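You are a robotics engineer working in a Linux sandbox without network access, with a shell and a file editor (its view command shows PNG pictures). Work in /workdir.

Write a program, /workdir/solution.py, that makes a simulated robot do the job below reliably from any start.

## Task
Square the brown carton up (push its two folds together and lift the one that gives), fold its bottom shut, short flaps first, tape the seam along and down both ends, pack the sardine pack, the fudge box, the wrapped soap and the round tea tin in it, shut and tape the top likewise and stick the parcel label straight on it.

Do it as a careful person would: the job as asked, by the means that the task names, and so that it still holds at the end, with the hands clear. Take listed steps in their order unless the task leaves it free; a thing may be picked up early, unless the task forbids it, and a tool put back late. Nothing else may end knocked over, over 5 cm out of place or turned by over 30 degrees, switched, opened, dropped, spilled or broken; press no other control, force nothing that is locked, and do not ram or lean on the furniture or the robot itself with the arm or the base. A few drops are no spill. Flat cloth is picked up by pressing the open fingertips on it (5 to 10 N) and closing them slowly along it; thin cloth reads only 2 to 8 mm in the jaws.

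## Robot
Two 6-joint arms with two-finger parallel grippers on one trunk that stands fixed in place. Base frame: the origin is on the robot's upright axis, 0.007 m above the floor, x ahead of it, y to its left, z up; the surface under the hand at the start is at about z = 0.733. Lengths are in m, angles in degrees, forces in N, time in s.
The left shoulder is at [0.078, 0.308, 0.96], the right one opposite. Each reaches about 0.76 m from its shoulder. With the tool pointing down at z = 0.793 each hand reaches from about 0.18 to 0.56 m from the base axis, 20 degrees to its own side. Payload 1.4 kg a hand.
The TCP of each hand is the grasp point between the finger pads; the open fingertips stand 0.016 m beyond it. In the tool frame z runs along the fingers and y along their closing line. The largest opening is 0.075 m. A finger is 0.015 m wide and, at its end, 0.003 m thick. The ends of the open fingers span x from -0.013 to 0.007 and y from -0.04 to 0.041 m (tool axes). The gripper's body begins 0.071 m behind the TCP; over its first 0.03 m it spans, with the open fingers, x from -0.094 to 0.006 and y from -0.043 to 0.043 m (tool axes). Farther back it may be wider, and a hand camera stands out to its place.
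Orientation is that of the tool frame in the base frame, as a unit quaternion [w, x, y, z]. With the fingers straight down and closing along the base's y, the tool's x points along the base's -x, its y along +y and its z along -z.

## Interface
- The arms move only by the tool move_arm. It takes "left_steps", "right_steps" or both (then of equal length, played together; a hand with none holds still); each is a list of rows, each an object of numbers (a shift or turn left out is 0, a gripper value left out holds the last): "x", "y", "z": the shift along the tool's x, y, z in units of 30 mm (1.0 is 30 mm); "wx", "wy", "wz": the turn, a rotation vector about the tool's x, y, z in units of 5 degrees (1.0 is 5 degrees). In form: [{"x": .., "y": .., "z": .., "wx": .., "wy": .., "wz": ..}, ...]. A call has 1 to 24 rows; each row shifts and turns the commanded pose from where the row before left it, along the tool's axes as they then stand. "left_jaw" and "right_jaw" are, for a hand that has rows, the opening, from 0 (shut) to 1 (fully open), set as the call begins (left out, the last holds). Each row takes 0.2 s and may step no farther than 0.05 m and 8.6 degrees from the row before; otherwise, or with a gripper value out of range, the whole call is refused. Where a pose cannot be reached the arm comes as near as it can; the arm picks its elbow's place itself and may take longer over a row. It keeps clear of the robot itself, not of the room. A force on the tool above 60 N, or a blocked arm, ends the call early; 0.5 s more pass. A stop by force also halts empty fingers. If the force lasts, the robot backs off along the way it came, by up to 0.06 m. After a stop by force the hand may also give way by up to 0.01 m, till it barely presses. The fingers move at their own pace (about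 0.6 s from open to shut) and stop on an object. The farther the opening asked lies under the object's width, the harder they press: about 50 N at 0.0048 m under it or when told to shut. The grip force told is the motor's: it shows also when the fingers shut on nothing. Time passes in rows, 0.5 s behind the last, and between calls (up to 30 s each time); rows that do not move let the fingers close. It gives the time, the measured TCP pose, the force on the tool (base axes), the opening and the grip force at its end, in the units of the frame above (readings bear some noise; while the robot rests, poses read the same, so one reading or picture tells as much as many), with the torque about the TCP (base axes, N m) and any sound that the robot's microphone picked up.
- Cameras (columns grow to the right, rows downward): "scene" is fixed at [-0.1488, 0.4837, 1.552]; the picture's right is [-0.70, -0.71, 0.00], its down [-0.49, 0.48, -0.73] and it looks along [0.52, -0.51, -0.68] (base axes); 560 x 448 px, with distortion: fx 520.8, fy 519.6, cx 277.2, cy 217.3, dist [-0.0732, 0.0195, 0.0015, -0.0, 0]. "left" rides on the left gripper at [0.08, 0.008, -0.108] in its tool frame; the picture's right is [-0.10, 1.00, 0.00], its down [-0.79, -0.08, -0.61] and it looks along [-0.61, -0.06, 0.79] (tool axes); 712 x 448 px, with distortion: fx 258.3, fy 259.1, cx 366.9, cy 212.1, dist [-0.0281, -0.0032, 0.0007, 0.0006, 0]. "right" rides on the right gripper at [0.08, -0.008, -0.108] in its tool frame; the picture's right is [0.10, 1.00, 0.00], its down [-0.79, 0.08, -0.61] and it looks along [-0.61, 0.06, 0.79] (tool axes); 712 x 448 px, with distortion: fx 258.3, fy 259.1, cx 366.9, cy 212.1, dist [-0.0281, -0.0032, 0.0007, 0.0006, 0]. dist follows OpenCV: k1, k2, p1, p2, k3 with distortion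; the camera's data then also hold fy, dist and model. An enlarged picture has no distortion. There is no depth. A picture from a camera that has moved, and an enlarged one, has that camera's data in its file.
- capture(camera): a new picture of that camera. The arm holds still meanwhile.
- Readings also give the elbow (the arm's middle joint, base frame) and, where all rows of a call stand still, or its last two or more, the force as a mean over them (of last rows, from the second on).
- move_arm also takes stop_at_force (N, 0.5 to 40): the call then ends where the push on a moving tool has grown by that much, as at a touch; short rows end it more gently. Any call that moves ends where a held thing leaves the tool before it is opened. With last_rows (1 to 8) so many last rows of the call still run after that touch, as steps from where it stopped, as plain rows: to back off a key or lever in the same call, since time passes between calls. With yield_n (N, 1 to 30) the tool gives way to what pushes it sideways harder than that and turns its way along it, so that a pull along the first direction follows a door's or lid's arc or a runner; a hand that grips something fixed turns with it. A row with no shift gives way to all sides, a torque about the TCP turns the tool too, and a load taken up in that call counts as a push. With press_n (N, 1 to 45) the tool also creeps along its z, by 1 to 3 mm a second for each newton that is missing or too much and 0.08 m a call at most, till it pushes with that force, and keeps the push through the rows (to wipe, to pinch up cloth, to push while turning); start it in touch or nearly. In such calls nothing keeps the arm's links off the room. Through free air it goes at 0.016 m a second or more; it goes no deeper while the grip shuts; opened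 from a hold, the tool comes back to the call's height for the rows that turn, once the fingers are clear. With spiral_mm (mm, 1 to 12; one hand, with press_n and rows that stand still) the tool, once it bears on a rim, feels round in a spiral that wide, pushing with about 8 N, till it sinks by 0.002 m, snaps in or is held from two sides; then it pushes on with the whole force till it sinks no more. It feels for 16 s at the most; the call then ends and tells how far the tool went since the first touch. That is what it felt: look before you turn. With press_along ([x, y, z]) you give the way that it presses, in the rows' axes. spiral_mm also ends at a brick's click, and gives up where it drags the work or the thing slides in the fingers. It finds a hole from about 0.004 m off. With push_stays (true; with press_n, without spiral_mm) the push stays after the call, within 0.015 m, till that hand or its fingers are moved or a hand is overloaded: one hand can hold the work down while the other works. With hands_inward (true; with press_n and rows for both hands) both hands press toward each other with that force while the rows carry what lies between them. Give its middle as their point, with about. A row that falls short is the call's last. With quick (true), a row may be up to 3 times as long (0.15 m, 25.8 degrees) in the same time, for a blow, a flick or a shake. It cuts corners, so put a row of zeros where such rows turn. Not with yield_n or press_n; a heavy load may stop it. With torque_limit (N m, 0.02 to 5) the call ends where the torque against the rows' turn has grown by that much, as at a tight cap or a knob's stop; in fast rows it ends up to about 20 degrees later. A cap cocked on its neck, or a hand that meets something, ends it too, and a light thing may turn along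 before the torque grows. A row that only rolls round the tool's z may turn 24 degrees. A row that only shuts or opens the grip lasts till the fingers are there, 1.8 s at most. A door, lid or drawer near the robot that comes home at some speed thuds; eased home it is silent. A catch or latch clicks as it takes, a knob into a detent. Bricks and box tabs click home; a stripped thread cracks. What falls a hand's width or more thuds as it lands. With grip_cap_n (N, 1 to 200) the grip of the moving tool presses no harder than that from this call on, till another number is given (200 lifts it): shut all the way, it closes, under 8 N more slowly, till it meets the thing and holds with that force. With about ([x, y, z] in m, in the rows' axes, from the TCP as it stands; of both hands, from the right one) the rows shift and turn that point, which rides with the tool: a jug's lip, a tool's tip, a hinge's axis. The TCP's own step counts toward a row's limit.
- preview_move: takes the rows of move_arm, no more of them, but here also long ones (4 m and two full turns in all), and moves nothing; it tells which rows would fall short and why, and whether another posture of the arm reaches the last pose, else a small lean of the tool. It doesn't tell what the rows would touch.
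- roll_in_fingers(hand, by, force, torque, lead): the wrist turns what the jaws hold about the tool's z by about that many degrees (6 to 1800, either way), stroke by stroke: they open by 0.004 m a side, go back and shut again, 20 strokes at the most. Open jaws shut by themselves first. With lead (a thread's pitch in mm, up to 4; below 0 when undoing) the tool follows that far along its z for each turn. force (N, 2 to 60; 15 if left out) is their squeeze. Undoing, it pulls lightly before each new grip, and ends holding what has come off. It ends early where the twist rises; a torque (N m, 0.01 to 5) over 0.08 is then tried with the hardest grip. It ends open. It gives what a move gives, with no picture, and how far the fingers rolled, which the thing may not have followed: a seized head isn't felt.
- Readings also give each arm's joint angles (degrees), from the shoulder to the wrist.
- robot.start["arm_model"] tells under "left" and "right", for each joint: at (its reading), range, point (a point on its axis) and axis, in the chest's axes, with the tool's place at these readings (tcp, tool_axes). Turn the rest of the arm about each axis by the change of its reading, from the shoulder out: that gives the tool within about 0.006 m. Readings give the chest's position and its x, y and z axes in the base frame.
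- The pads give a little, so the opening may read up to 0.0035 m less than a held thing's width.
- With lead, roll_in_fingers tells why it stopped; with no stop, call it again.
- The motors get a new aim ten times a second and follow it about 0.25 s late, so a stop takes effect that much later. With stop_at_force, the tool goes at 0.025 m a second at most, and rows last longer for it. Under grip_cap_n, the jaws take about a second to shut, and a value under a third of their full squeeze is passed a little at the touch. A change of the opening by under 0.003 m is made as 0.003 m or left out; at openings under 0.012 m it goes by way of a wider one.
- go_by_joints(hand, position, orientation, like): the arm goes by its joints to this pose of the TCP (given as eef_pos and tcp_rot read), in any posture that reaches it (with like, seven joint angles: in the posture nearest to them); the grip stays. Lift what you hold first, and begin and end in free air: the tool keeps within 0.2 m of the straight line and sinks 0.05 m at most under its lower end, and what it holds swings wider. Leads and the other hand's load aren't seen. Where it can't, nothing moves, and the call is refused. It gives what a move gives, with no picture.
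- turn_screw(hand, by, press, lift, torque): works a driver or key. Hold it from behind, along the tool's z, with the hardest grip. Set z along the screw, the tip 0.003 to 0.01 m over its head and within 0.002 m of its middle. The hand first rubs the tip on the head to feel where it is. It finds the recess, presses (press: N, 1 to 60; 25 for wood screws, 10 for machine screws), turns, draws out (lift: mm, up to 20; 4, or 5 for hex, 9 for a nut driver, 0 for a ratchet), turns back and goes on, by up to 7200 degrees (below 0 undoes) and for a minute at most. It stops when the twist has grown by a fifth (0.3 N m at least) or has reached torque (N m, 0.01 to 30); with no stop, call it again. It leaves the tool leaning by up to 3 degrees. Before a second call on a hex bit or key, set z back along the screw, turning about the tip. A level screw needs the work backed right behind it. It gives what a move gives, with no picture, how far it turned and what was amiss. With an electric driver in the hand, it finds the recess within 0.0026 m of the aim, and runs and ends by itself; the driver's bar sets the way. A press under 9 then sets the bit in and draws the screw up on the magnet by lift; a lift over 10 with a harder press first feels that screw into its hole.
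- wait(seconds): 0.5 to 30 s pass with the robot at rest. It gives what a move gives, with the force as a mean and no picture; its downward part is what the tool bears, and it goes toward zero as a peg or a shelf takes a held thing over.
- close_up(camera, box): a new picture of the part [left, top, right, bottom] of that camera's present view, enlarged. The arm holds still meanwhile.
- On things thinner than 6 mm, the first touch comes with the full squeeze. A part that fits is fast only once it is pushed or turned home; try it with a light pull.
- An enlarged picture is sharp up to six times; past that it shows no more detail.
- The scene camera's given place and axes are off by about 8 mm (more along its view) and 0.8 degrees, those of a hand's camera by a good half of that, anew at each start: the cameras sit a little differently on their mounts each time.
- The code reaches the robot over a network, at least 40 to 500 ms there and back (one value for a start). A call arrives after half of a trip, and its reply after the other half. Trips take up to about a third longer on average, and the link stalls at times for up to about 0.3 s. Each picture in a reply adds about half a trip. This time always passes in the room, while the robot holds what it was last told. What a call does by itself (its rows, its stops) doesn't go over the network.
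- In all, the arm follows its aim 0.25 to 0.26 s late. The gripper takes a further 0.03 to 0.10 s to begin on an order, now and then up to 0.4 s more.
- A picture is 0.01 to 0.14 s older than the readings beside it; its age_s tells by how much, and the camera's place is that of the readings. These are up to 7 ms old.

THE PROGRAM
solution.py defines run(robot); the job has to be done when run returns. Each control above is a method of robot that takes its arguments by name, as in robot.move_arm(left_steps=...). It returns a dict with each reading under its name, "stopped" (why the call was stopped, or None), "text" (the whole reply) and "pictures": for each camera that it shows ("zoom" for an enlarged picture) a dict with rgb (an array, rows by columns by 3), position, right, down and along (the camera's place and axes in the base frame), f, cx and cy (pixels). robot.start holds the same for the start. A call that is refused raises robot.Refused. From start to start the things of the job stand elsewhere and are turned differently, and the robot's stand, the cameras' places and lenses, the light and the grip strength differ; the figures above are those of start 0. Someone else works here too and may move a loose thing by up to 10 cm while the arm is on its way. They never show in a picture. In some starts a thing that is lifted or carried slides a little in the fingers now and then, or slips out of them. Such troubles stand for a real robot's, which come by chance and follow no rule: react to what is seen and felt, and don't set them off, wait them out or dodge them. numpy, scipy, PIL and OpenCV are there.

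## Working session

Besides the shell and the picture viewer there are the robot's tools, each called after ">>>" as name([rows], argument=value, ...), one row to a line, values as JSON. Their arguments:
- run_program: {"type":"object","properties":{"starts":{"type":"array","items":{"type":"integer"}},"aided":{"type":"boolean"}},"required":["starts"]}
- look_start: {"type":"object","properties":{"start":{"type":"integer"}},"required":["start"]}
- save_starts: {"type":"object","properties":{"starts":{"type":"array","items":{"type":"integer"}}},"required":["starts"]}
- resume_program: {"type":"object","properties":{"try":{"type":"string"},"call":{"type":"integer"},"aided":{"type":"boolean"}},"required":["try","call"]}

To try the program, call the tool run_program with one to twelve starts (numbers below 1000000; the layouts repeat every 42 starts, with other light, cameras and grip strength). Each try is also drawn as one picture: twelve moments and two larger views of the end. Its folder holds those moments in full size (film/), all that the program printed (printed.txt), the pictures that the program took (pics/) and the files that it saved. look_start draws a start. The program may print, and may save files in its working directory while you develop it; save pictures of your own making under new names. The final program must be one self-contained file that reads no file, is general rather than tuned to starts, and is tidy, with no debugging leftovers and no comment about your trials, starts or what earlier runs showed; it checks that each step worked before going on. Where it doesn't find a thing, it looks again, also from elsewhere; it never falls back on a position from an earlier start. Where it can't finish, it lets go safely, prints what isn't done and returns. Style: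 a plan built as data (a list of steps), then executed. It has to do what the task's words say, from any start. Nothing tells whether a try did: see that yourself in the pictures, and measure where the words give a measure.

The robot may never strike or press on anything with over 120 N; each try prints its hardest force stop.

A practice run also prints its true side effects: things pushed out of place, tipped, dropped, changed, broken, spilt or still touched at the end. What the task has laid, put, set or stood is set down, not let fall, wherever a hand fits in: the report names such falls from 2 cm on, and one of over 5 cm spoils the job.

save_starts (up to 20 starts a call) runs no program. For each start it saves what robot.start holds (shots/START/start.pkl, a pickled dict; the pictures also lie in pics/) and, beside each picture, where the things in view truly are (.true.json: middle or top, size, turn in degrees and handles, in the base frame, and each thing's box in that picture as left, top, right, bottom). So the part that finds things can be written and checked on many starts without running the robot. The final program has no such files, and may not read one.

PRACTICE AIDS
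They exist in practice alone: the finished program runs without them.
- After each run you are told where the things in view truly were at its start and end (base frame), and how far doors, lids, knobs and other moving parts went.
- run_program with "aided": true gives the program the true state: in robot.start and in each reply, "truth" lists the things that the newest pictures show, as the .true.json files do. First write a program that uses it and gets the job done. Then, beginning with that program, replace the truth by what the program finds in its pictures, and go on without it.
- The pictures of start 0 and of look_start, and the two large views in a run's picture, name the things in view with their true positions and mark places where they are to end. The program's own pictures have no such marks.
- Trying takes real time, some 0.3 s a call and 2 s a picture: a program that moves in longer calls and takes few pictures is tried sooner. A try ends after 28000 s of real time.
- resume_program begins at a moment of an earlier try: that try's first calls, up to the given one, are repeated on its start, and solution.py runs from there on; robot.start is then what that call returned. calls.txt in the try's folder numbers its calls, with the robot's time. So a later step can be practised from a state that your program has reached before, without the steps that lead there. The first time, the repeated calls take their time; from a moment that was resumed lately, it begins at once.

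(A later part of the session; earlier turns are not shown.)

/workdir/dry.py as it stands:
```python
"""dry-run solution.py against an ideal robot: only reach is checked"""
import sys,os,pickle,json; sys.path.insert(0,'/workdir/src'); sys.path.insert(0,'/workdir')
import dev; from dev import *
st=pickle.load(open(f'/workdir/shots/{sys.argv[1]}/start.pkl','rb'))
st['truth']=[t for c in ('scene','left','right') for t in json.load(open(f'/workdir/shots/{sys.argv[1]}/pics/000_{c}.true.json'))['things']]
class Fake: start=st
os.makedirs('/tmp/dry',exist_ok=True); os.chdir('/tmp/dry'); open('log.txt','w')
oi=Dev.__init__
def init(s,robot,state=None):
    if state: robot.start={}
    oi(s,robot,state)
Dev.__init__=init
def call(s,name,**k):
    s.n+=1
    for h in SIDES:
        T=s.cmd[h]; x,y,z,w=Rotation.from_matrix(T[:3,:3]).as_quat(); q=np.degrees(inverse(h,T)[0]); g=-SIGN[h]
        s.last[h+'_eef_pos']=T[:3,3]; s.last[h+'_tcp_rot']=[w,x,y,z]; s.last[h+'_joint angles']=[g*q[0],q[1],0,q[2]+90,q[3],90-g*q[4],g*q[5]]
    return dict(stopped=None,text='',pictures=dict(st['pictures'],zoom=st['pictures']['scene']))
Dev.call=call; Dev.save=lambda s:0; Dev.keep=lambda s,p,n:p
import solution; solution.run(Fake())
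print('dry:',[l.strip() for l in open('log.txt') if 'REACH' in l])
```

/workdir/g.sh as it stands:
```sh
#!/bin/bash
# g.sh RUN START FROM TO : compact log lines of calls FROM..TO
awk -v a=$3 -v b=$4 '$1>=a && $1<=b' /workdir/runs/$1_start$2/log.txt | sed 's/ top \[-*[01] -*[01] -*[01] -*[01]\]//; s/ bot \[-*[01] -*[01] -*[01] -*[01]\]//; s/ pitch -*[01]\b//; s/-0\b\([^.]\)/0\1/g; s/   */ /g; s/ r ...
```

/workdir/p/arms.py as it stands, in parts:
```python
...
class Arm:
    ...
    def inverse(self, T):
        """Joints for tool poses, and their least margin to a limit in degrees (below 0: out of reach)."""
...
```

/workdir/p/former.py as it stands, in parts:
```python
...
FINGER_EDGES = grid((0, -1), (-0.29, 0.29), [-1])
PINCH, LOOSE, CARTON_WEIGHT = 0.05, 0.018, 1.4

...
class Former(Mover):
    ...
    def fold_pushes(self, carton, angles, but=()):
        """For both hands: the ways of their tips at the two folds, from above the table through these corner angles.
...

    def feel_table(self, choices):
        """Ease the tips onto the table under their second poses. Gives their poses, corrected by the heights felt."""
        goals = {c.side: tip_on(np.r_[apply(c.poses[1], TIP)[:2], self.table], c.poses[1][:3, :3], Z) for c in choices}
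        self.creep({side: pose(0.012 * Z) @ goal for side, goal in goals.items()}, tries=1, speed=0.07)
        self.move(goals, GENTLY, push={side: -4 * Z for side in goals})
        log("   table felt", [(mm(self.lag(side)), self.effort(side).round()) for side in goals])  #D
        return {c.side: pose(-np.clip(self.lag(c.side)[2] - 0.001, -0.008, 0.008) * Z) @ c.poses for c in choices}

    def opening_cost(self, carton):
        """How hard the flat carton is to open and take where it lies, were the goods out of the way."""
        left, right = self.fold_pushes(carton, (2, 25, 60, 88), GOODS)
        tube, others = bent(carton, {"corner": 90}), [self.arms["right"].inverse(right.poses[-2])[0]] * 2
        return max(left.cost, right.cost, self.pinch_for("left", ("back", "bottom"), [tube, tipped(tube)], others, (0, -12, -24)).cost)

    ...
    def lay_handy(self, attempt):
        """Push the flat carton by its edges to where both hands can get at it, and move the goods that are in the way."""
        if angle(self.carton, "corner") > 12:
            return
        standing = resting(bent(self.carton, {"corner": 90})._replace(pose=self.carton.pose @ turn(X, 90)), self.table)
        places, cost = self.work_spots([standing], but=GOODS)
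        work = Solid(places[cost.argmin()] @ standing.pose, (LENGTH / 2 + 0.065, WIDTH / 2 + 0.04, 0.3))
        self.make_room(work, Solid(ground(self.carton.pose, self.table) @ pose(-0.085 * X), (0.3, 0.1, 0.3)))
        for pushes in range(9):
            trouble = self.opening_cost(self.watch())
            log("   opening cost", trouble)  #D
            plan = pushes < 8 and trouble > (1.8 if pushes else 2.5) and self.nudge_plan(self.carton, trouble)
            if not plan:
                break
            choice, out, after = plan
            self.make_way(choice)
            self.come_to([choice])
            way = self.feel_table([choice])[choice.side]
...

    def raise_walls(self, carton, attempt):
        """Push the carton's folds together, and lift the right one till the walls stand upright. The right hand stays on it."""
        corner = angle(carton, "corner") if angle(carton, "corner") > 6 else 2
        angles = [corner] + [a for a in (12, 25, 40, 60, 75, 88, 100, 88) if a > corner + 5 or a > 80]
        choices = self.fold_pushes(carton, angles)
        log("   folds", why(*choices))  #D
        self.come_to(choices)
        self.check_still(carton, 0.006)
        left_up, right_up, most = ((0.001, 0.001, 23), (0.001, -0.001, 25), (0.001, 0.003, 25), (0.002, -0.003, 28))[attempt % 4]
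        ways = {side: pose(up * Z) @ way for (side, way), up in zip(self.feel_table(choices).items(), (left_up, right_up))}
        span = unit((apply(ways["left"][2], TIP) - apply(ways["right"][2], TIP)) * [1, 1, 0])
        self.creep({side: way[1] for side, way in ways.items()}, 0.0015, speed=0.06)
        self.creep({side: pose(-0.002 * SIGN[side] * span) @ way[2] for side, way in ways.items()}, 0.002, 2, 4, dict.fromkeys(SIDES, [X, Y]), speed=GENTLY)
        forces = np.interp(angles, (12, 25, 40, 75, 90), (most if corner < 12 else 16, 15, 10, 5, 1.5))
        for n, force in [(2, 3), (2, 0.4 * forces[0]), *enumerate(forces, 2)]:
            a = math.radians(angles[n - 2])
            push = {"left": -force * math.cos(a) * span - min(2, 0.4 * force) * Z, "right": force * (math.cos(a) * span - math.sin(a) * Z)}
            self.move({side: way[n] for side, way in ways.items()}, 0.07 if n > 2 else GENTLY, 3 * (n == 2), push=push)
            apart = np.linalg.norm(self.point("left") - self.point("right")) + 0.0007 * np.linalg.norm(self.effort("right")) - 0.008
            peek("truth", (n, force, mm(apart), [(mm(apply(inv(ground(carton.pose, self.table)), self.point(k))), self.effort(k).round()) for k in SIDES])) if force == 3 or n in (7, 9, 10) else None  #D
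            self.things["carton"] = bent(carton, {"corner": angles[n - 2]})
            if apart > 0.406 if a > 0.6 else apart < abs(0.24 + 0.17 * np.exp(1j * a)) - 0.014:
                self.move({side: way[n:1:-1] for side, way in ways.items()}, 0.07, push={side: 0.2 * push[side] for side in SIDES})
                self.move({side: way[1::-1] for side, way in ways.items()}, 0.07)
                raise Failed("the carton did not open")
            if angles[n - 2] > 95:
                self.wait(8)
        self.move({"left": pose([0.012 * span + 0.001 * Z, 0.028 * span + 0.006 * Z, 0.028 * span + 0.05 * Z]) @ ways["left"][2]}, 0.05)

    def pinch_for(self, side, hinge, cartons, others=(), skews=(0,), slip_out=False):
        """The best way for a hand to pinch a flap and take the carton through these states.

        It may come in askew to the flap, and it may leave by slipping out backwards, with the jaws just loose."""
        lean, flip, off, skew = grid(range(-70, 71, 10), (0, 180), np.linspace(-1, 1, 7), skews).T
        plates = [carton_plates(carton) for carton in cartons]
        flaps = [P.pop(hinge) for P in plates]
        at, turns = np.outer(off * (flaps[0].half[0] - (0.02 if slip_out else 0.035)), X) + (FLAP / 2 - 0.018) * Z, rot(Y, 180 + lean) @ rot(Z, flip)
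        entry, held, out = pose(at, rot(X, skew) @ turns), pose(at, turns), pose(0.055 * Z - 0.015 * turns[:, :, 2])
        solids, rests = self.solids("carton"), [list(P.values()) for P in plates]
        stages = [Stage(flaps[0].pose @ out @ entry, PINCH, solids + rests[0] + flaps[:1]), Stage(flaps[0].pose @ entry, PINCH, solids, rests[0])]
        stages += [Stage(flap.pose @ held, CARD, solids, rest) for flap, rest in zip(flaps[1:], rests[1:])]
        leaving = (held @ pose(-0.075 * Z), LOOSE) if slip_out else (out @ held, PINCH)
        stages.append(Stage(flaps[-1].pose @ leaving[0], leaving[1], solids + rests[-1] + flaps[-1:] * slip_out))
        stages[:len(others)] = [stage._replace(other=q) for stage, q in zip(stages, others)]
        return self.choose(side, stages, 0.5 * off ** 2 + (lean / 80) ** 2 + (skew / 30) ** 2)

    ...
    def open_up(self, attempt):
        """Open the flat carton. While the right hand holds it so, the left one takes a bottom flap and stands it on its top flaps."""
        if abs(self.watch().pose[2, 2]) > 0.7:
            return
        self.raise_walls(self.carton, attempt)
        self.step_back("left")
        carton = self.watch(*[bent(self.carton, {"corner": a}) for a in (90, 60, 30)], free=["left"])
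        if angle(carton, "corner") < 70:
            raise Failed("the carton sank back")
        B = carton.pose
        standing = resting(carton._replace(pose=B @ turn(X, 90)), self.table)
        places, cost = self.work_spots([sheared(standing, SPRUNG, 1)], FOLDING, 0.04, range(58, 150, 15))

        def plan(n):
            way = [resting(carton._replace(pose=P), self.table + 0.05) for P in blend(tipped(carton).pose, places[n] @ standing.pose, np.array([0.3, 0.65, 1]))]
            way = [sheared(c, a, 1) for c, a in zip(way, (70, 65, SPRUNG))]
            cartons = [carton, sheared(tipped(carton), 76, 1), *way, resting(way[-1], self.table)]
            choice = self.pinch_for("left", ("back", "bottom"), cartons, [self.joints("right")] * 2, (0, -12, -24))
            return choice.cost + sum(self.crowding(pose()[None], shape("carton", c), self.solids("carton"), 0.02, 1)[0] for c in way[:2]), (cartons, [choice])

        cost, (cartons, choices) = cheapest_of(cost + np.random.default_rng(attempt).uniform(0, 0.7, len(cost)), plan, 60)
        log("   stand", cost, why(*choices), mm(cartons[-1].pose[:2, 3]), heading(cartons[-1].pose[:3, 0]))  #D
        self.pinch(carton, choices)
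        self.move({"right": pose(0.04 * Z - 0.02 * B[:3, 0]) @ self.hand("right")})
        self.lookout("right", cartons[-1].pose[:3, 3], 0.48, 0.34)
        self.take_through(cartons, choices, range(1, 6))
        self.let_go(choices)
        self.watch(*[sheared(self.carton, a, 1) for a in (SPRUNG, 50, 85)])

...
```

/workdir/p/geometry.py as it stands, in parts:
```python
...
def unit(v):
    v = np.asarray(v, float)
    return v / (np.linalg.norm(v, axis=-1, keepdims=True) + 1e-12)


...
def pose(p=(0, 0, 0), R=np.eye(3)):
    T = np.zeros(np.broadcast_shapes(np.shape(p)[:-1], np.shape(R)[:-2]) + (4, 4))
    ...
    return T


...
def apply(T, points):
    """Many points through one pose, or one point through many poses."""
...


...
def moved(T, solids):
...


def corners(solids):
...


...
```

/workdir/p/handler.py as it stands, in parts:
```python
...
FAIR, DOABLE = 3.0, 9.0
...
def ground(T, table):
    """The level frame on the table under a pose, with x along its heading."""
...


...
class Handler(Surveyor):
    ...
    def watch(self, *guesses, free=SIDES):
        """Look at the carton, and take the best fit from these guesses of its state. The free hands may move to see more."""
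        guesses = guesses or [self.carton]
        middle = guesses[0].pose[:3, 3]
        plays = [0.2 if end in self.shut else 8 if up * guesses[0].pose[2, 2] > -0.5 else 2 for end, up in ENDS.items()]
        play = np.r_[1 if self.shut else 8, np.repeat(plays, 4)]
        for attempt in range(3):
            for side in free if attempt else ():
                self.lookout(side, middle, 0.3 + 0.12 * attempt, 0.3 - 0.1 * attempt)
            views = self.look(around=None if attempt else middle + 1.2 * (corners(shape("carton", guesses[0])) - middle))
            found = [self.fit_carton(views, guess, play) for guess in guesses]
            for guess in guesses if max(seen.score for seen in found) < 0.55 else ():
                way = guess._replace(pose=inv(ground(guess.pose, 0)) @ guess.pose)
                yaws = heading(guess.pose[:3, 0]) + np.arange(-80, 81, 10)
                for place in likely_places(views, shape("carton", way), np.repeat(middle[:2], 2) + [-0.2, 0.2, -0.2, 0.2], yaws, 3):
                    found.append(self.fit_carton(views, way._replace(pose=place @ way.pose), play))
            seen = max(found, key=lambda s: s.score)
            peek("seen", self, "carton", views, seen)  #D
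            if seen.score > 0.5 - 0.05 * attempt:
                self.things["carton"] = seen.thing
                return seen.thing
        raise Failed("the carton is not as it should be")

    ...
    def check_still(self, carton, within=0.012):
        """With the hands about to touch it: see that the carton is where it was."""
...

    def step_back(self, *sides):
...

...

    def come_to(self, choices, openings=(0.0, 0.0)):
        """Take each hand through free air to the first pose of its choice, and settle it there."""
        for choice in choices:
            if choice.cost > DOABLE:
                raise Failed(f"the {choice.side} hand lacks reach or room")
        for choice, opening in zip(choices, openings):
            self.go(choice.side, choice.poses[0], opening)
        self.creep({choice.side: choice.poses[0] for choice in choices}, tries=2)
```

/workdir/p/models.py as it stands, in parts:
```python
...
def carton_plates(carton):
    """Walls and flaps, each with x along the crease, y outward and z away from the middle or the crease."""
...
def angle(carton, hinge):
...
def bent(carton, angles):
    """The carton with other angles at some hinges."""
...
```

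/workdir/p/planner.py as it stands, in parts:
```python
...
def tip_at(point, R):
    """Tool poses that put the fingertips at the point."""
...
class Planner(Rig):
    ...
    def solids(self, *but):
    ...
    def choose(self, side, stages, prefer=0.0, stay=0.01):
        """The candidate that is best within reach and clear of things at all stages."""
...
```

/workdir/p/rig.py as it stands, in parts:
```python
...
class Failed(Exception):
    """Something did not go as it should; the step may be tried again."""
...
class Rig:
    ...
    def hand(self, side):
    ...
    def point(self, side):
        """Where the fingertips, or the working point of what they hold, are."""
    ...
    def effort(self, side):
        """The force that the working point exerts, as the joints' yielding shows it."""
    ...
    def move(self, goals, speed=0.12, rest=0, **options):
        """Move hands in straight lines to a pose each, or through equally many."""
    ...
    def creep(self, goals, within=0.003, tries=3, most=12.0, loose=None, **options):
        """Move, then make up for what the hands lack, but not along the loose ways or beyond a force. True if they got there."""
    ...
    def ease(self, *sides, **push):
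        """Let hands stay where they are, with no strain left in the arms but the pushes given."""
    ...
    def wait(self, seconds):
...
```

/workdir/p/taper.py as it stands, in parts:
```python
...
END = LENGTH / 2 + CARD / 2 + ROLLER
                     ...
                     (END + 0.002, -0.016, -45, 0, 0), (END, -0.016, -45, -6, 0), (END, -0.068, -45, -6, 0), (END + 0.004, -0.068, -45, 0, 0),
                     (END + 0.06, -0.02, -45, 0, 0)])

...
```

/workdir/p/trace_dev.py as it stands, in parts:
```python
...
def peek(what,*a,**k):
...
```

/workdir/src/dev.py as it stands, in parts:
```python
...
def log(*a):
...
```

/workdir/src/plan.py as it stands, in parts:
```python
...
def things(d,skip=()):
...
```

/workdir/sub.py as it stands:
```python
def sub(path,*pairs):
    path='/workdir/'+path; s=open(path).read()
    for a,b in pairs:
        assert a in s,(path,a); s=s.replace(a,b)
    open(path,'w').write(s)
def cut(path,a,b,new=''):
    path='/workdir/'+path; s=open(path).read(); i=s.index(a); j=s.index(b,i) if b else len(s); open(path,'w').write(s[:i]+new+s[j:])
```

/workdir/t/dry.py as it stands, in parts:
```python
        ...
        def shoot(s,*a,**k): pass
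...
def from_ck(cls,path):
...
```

View /workdir/v/a.png

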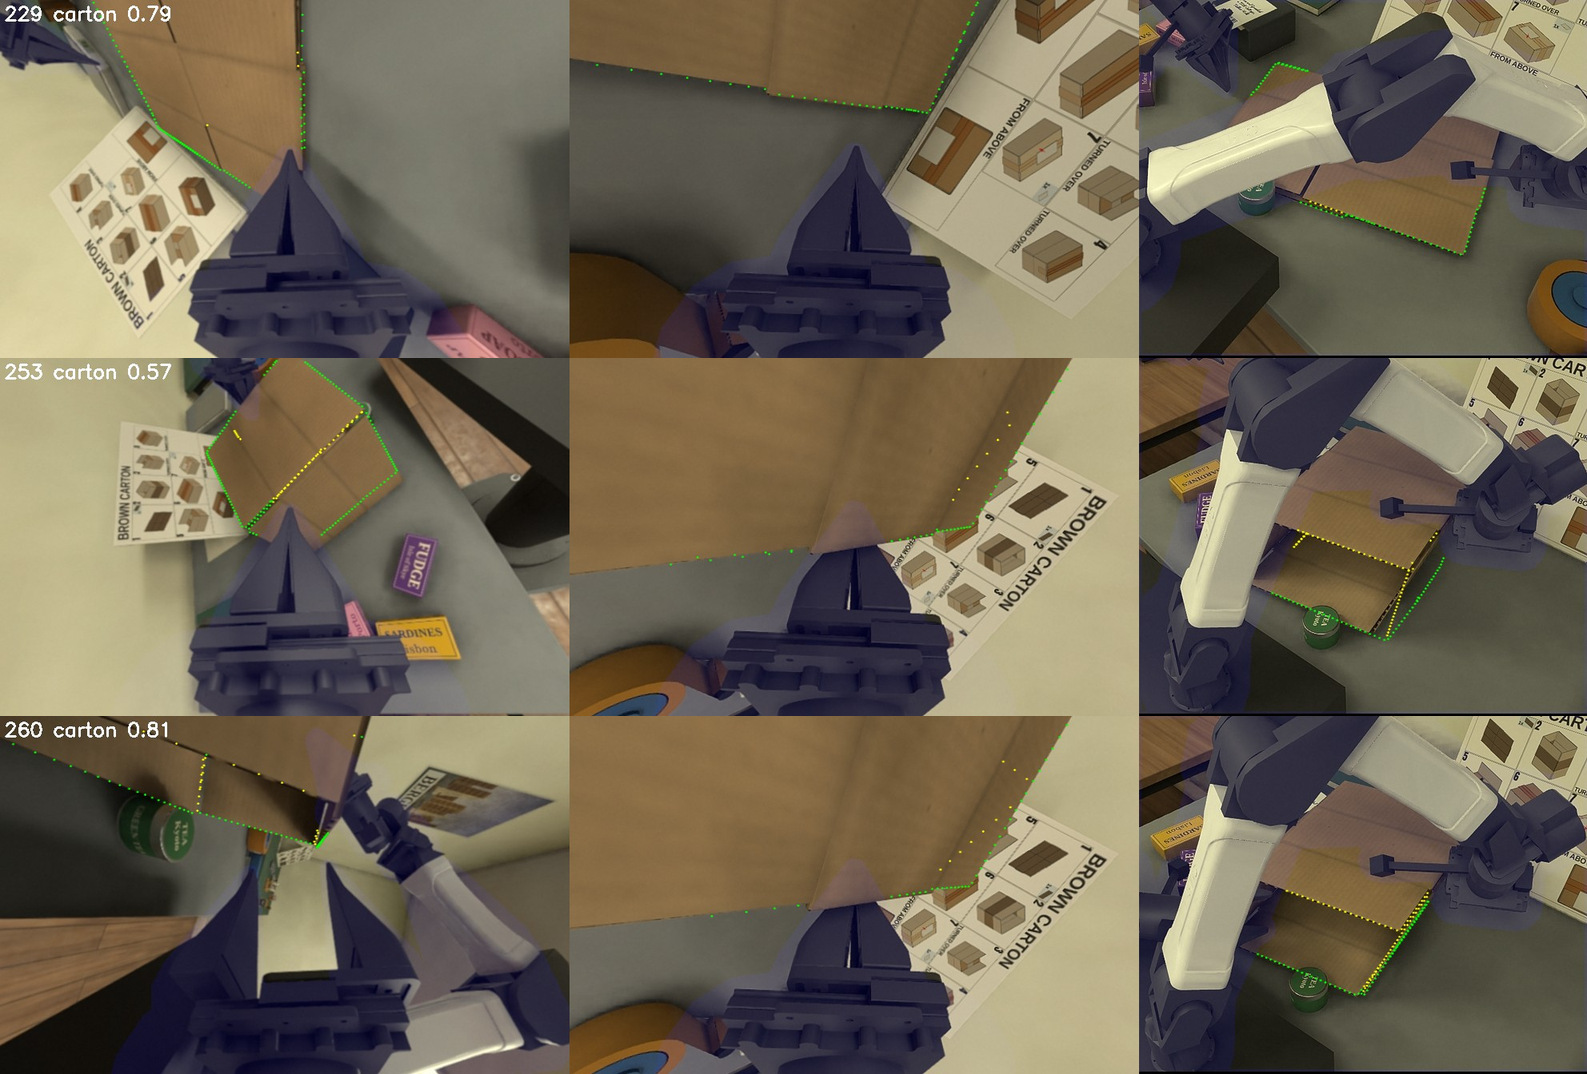

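```bash
cd /workdir && for d in runs/0[5-8][0-9]_start*; do r=$(basename $d); if grep -q "table felt" $d/log.txt 2>/dev/null; then ./g.sh ${r%%_*} ${r##*start} 0 400 | grep -E "^[0-9]+ \((2 3|7 5) |FAILED open|did not open" | sed "s/^/$r /" | sed 's/TRUE.*yaw/yaw/' | cut -c1-150; fi; done | tail -32
```

```text
059_start11 60 (2 3 414 (([123 15 2] [0 -3 0]) ([-296 18 11] [-1 3 1]))) yaw 95 roll 90 c 2
059_start11 83 FAILED open_up the carton is not as it should be
059_start11 101 FAILED open_up the carton is not as it should be
060_start10 122 (2 3 414 (([124 33 4] [1 -3 -1]) ([-295 2 9] [0 3 0]))) yaw 92 roll 90 c 2
060_start10 143 FAILED open_up the carton sank back
060_start10 175 FAILED open_up the right hand lacks reach or room
060_start11 62 (2 3 415 (([124 -3 2] [0 -3 0]) ([-296 20 7] [0 3 1]))) yaw 96 roll 90 c 2
060_start11 92 FAILED open_up the jaws missed the flap
060_start11 123 (2 3 387 (([111 -6 0] [1 1 4]) ([-283 4 9] [1 0 1]))) yaw 96 roll 91 pitch 13 c 15
060_start11 125 FAILED open_up the carton did not open
060_start3 125 (2 3 413 (([121 4 1] [0 -2 0]) ([-298 3 10] [1 3 0]))) yaw 82 roll 90 c 2
060_start7 161 (2 3 382 (([107 25 15] [-1 1 2]) ([-280 -12 13] [0 0 2]))) yaw 88 roll 90 c 2
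060_start7 163 FAILED open_up the carton did not open
060_start7 184 (2 3 418 (([129 33 1] [2 -8 -5]) ([-291 2 11] [2 4 -4]))) yaw 92 roll 90 c 2
060_start7 186 FAILED open_up stopped in row 7 (left hand): the arm was blocked; the commanded pose is now the measured one
084_start0 146 (2 3 424 (([133 -2 0] [1 -9 -7]) ([-291 3 10] [-5 -5 9]))) yaw 88 roll 90 c 2
084_start0 153 (7 5 353 (([131 -3 0] [0 -5 -5]) ([-183 -4 162] [-7 -5 7]))) yaw 89 roll 90 c 69
084_start3 145 (2 3 411 (([124 -2 2] [-1 -3 -2]) ([-294 1 10] [0 2 1]))) yaw 77 roll 90 c 2
084_start3 152 (7 5 338 (([124 -1 1] [0 -2 -3]) ([-177 1 164] [1 2 -4]))) yaw 77 roll 90 c 73 top [2 0 0 0]
084_start5 157 (2 3 411 (([131 30 4] [0 -5 -2]) ([-286 6 10] [1 1 0]))) yaw 73 roll 90 c 2
084_start5 164 (7 5 337 (([131 30 4] [0 -2 -3]) ([-180 5 150] [0 2 1]))) yaw 74 roll 90 c 69
084_start6 96 (2 3 411 (([122 18 0] [-1 -2 -1]) ([-294 1 8] [1 2 1]))) yaw 73 roll 90 c 2
084_start6 103 (7 5 345 (([126 17 0] [0 -1 -2]) ([-182 1 162] [3 3 -5]))) yaw 74 roll 90 c 71
084_start6 112 FAILED open_up the carton sank back (open_up:239)
084_start6 148 (2 3 392 (([138 -19 36] [2 -14 -13]) ([-254 -17 106] [1 1 -1]))) yaw 64 roll 90 c 40
084_start7 170 (2 3 413 (([126 -2 2] [1 -4 -3]) ([-293 0 14] [0 2 0]))) yaw 100 roll 90 c 2
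084_start7 171 FAILED open_up the right hand was held up (open_up:235 raise_walls:167 move:161 play:148)
084_start7 237 (2 3 412 (([121 -4 5] [0 -3 -1]) ([-297 -1 8] [-1 2 1]))) yaw 103 roll 90 c 2
084_start7 244 (7 5 320 (([124 -3 2] [0 -2 -2]) ([-170 11 147] [0 1 0]))) yaw 101 roll 90 pitch -3 c 73
084_start7 260 FAILED open_up the carton was moved (open_up:253 pinch:206 check_still:152)
084_start7 297 (2 3 385 (([119 0 3] [-1 0 1]) ([-264 5 84] [1 1 0]))) yaw 98 roll 90 c 26
084_start7 300 FAILED open_up the carton did not open (open_up:235 raise_walls:174)
```

```bash
cd /workdir && cat > /tmp/e2.py <<'E'
from sub import *
sub('p/handler.py',('''0.2 if end in self.shut else 8 if up * guesses[0].pose[2, 2] > -0.5 else 2 for end, up in ENDS.items()]''','''0.2 if end in self.shut else 4 * 2 ** (up * guesses[0].pose[2, 2]) for end, up in ENDS.items()]'''),
('''    def come_to(self, choices, openings=(0.0, 0.0)):''','''    def come_to(self, choices, openings=(0.0, 0.0), most=DOABLE):'''),
('''            if choice.cost > DOABLE:''','''            if choice.cost > most:'''))
sub('p/taper.py',('(END + 0.06, -0.02, -45, 0, 0)])','(END + 0.045, -0.066, -31, 0, 0)])'))
sub('p/former.py',
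('PINCH, LOOSE, CARTON_WEIGHT = 0.05, 0.018, 1.4','PINCH, LOOSE, ASTRIDE, CARTON_WEIGHT = 0.05, 0.018, 0.046, 1.4'),
('''    def feel_table(self, choices):''','''    def straddle(self, carton, angles, other=None, but=()):
        """The way of the right hand onto the raised fold and through these corner angles, with a fingertip on each wall beside it."""
        G = ground(carton.pose, self.table)
        apart = ASTRIDE * ANY_TURN[:, :, 1] * np.sign(ANY_TURN[:, 2, 1:2])
        inward, up = (apart @ G[:3, ::2]).T
        corner = 0.008 * np.abs(ANY_TURN[:, :, 0] @ G[:3, :3]) * [-1, 0, 1]
        stages = []
        for a in angles:
            plates = carton_plates(bent(carton, {"corner": a}))
            top = apply(inv(G), corners([plates["back"]]))
            under = np.outer(up, [np.clip(math.tan(math.radians(90 - a)), -0.4, 0.4), 0, -1])
            poses = tip_at(apply(G, [top[:, 0].min(), 0, top[:, 2].max()] + under + corner) + (apart @ G[:3, ::2]) @ G[:3, ::2].T / 2, ANY_TURN)
            stages.append(Stage(poses, ASTRIDE, self.solids("carton", *but), moved(G @ pose([0.008, 0, -0.004]) @ inv(G), plates.values()), other=other))
        stages.insert(0, stages[0]._replace(poses=pose(0.025 * Z - 0.03 * G[:3, 0]) @ stages[0].poses))
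        return self.choose("right", stages, (np.maximum(0, 0.032 - inward - corner[:, 0]) / 0.008) ** 2 + (np.maximum(0, 0.028 - up) / 0.008) ** 2)

    def feel_table(self, choices):'''),
('''        tube, others = bent(carton, {"corner": 90}), [self.arms["right"].inverse(right.poses[-2])[0]] * 2
        return max(left.cost, right.cost, self.pinch_for''','''        holding = self.straddle(carton, (25, 60, 100), but=GOODS)
        tube, others = bent(carton, {"corner": 94}), [self.arms["right"].inverse(holding.poses[-1])[0]] * 2
        return max(left.cost, right.cost, holding.cost, self.pinch_for'''),
('''        if angle(self.carton, "corner") > 12:
            return
        standing''','''        if abs(self.carton.pose[2, 2]) > 0.7:
            return
        standing'''),
('''        for pushes in range(9):
            trouble''','''        for pushes in range(9 * (angle(self.carton, "corner") < 14)):
            trouble'''),
('''        self.raise_walls(self.carton, attempt)
        self.step_back("left")
        carton = self.watch(*[bent(self.carton, {"corner": a}) for a in (90, 60, 30)], free=["left"])
        if angle(carton, "corner") < 70:
            raise Failed("the carton sank back")
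''','''        if angle(self.carton, "corner") < 14:
            self.break_open(self.carton, attempt)
        self.raise_walls(self.carton)
        self.step_back("left")
        carton = self.watch(*[bent(self.carton, {"corner": a}) for a in (94, 60, 30)], free=["left"])
        if not 70 < angle(carton, "corner") < 115:
            raise Failed("the walls did not stay upright")
'''),
('''        self.move({"right": pose(0.04 * Z - 0.02 * B[:3, 0]) @ self.hand("right")})
''','''        self.ease("right")
        self.move({"right": pose(0.04 * Z - 0.04 * B[:3, 0]) @ self.hand("right")})
'''))
cut('p/former.py','    def raise_walls(self, carton, attempt):','    def pinch_for(','''    def push_folds(self, goals, span, force, corner, speed=0.07, rest=0):
        """Move the hands on, while the right one pushes along its wall and the left one holds against that."""
        along = force * (math.cos(math.radians(corner)) * span - math.sin(math.radians(corner)) * Z)
        self.move(goals, speed, rest, push={"left": -max(along @ span, 0) * span - min(2, 0.4 * force) * Z, "right": along})
        self.things["carton"] = bent(self.carton, {"corner": corner})

    def leave_fold(self, span):
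        """Draw the left tip out from under its fold."""
        self.move({"left": pose([0.012 * span + 0.001 * Z, 0.028 * span + 0.006 * Z, 0.028 * span + 0.05 * Z]) @ self.hand("left")}, 0.05)

    def break_open(self, carton, attempt):
        """Push the carton's folds together, lift the right one till the creases yield, and let it sink back as far as it will."""
        angles = (2, 12, 25, 40, 60, 75, 88, 100)
        choices = self.fold_pushes(carton, angles)
        log("   folds", why(*choices))  #D
        self.come_to(choices, most=2 * FAIR)
        self.check_still(carton, 0.006)
        left_up, right_up, most = ((0.001, 0, 23), (0.001, -0.0015, 25), (0.001, 0.0015, 25), (0.002, -0.003, 27))[attempt % 4]
        ways = {side: pose(up * Z) @ way for (side, way), up in zip(self.feel_table(choices).items(), (left_up, right_up))}
        span = unit((apply(ways["left"][2], TIP) - apply(ways["right"][2], TIP)) * [1, 1, 0])

        def goals(n):
            return {side: way[n] for side, way in ways.items()}

        for _ in range(3):
            self.creep(goals(1), 0.0015, speed=0.06)
            self.creep({side: pose(-0.002 * SIGN[side] * span) @ way[2] for side, way in ways.items()}, 0.002, 2, 4, dict.fromkeys(SIDES, [X, Y]), speed=GENTLY)
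            self.push_folds(goals(2), span, 3, 2, GENTLY, 3)
            lag = self.lag("right")
            peek("truth", ("seated", mm(lag), [(mm(apply(inv(ground(carton.pose, self.table)), self.point(k))), self.effort(k).round()) for k in SIDES]))  #D
            if abs(lag[2]) < 0.003:
                break
            ways["right"] = pose(0.5 * lag[2] * Z - (lag @ span) * span) @ ways["right"]
        forces = np.interp(angles, (12, 25, 40, 75, 90), (most, 15, 10, 5, 1.5))
        for n, force in [(2, 0.4 * most), *enumerate(forces, 2)]:
            corner = angles[n - 2]
            self.push_folds(goals(n), span, force, corner, 0.07 if n > 2 else GENTLY, 3 * (n == 2))
            apart = np.linalg.norm(self.point("left") - self.point("right")) + 0.0007 * np.linalg.norm(self.effort("right")) - 0.008
            peek("truth", (n, force, mm(apart), [(mm(apply(inv(ground(carton.pose, self.table)), self.point(k))), self.effort(k).round()) for k in SIDES])) if n in (7, 9) else None  #D
            if apart > 0.406 if corner > 35 else apart < abs(0.24 + 0.17 * np.exp(1j * math.radians(corner))) - 0.014:
                break
        else:
            self.wait(8)
        self.move(goals(slice(n, 1, -1)), 0.07, push={side: -SIGN[side] * span for side in SIDES})
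        self.move({"right": pose([-0.02 * span, 0.09 * Z - 0.03 * span]) @ ways["right"][2]}, 0.07)
        self.leave_fold(span)
        self.step_back("right")
        if angle(self.watch(*[bent(carton, {"corner": a}) for a in (25, 42, 4)]), "corner") < 14:
            raise Failed("the carton did not open")

    def raise_walls(self, carton):
        """Lift the fold that has given till the walls stand upright. The right hand stays on it, and holds the carton down."""
        corner = angle(carton, "corner")
        angles = [corner] + [a for a in (40, 58, 75, 90) if a > corner + 5] + [103, 95]
        left = self.fold_pushes(carton, (corner, 95))[0]
        right = self.straddle(carton, angles, self.arms["left"].inverse(left.poses[2])[0])
        log("   astride", why(left, right))  #D
        self.come_to([left, right], (0, ASTRIDE), 2 * FAIR)
        self.check_still(carton, 0.008)
        span, anchor = ground(carton.pose, 0)[:3, 0], pose(0.001 * Z) @ self.feel_table([left])["left"][2]
        self.creep({"left": anchor, "right": right.poses[1]}, 0.004, 2, 3, {"left": [X, Y]}, speed=0.04)
        for corner, goal in zip(angles, right.poses[1:]):
            self.push_folds({"left": anchor, "right": goal}, span, 4, min(corner, 85))
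            self.shoot("scene") if corner > 70 else None  #D
            peek("truth", (corner, [(mm(self.lag(k)), self.effort(k).round()) for k in SIDES])) if corner > 70 else None  #D
            if corner > 100:
                self.wait(5)
        self.leave_fold(span)

''')
E
PYTHONPATH=. python3 /tmp/e2.py; cat t/dry.py | head -50; cat t/D.sh
```

```text
from common import *
from survey import *
import copy
LAY=pickle.load(open('/workdir/t/lay.pkl','rb')); st=pickle.load(open('/workdir/shots/9/start.pkl','rb'))
def make(cls,n):
    class Fake:
        start=st; Refused=KeyError; t=0
        def move_arm(s,**k):
            s.t+=.7+.2*max([len(b) for a,b in k.items() if 'steps' in a]+[0]); r=dict(j.reply,stopped=None,text='',time=s.t)
            for h in SIDES:
                T=AS_READ[h].forward(j.aim[h]); r[h+'_eef_pos']=T[:3,3]; r[h+'_tcp_rot']=np.roll(Rotation.from_matrix(T[:3,:3]).as_quat(),1)
                if h+'_jaw' in k: r[h+'_grip_width']=max(k[h+'_jaw']*.075,getattr(j,'fake_width',.003))
            return r
        wait=move_arm
    class Dry(cls):
        def shoot(s,*a,**k): pass
        look=shoot
        def watch(s,*g,**k):
            if g: s.things['carton']=g[0]
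            return s.carton
        def close_look(s,side,name): j.fake_width=2*GOODS[name][1][1] if name in GOODS else .022; return True
        def review(s): pass
        def check_held(s,side): pass
        def pinch(s,*a): j.fake_width=.003; cls.pinch(s,*a)
    j=Dry(Fake()); j.table,j.things=copy.deepcopy(LAY[n]); j.home=dict(j.things)
    feet=corners([s for s in j.solids() if s.colour]); j.free=cv2.convexHull(feet[feet[:,2]<j.table+.02,:2].astype(np.float32))[:,0].astype(float)
    j.step_back(); return j
def from_ck(cls,path):
    j=make(cls,3)
    with open('/workdir/runs/'+path,'rb') as f: pickle.load(f); d=pickle.load(f)[0]
    j.__dict__.update(d); return j
#!/bin/bash
# D.sh script keywords : dry run on all layouts
export OPENBLAS_NUM_THREADS=1; cd /workdir/t
python3 $1 "${3:-(0,1,2,3,5,6,7)}" $2 > /tmp/a 2>&1 & python3 $1 "${4:-(8,9,10,11,16,18)}" $2 > /tmp/b 2>&1; wait; cat /tmp/a /tmp/b | paste -sd'|' | sed 's/==/\n/g; s/  */ /g'
```

```bash
cd /workdir && cat > /tmp/e3.py <<'E'
from sub import *
sub('p/former.py',('''        self.move(goals(slice(n, 1, -1)), 0.07, push={side: -SIGN[side] * span for side in SIDES})
        self.move({"right": pose([-0.02 * span, 0.09 * Z - 0.03 * span]) @ ways["right"][2]}, 0.07)
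''','''        self.push_folds(goals(n), span, 1.5, corner, rest=2)
        away = pose([0.03 * Z - 0.02 * span, 0.09 * Z - 0.03 * span]) @ ways["right"][2]
        self.move({"right": np.r_[pose(-0.02 * Z) @ ways["right"][n:3:-1], away]}, 0.07)
'''))
E
PYTHONPATH=. python3 /tmp/e3.py; cat > t/str.py <<'E'
from dry import *
from job import *
import glob
for f in ['084_start3/ck0125.pkl','084_start6/ck0076.pkl','084_start5/ck0137.pkl','084_start7/ck0148.pkl']+[x[14:] for x in sorted(glob.glob('/workdir/runs/084_start0/ck*'))[1:2]]:
    j=from_ck(Job,f); c=bent(j.carton,{'corner':27}); l=j.fold_pushes(c,(27,95))[0]; r=j.straddle(c,[27,40,58,75,90,103,95],j.arms['left'].inverse(l.poses[2])[0])
    G=ground(c.pose,j.table); P=inv(G)@r.poses
    print(f,round(l.cost,1),round(r.cost,1),j.why,'opening',round(j.opening_cost(j.carton),1)); print('   z',P[0,:3,2].round(2),'y',P[0,:3,1].round(2),[[mm(apply(p,TIP+s*Y*ASTRIDE/2)).tolist() for s in (1,-1)] for p in P[[1,5]]])
E
cd t && OPENBLAS_NUM_THREADS=1 python3 str.py
```

```text
084_start3/ck0125.pkl 0.4 0.1 ('right', np.float64(0.05), 'margin', 18, 'lack', array([0., 0., 0., 0., 0., 0., 0., 0.]), 'q', array([-56.,  38.,   4.,  70.,  35., -36.])) opening 0.8
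   z [ 0.63 -0.16 -0.76] y [ 0.74 -0.16  0.65] [[[-227.0, -4.0, 91.0], [-261.0, 4.0, 61.0]], [[-87.0, -4.0, 182.0], [-121.0, 4.0, 152.0]]]
084_start6/ck0076.pkl 0.9 0.1 ('right', np.float64(0.07), 'margin', 26, 'lack', array([0., 0., 0., 0., 0., 0., 0., 0.]), 'q', array([-59.,  39.,  -0.,  62.,  43., -34.])) opening 0.9
   z [ 0.6  -0.37 -0.71] y [ 0.74 -0.09  0.67] [[[-228.0, -2.0, 86.0], [-262.0, 2.0, 56.0]], [[-89.0, -2.0, 180.0], [-123.0, 2.0, 149.0]]]
084_start5/ck0137.pkl 2.0 0.0 ('right', np.float64(0.04), 'margin', 36, 'lack', array([0., 0., 0., 0., 0., 0., 0., 0.]), 'q', array([-42.,  48., -15.,  51.,  45., -10.])) opening 1.8
   z [ 0.6  -0.37 -0.71] y [ 0.74 -0.08  0.67] [[[-228.0, -2.0, 86.0], [-262.0, 2.0, 55.0]], [[-89.0, -2.0, 180.0], [-123.0, 2.0, 149.0]]]
084_start7/ck0148.pkl 0.3 0.7 ('right', np.float64(0.66), 'margin', 31, 'lack', array([0. , 0.4, 0.4, 0.4, 0.4, 0.4, 0.4, 0.4]), 'q', array([-44.,  50., -13.,  37.,  53., -20.])) opening 1.6
   z [ 0.34 -0.75 -0.57] y [ 0.76 -0.14  0.63] [[[-229.0, -3.0, 91.0], [-264.0, 3.0, 62.0]], [[-90.0, -3.0, 184.0], [-125.0, 3.0, 155.0]]]
084_start0/ck0125.pkl 0.7 0.0 ('right', np.float64(0.02), 'margin', 24, 'lack', array([0., 0., 0., 0., 0., 0., 0., 0.]), 'q', array([-54.,  38.,  10.,  60.,  58., -66.])) opening 1.4
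   z [ 0.65 -0.58 -0.48] y [0.72 0.29 0.62] [[[-228.0, 7.0, 90.0], [-262.0, -7.0, 61.0]], [[-89.0, 7.0, 184.0], [-122.0, -7.0, 155.0]]]
```

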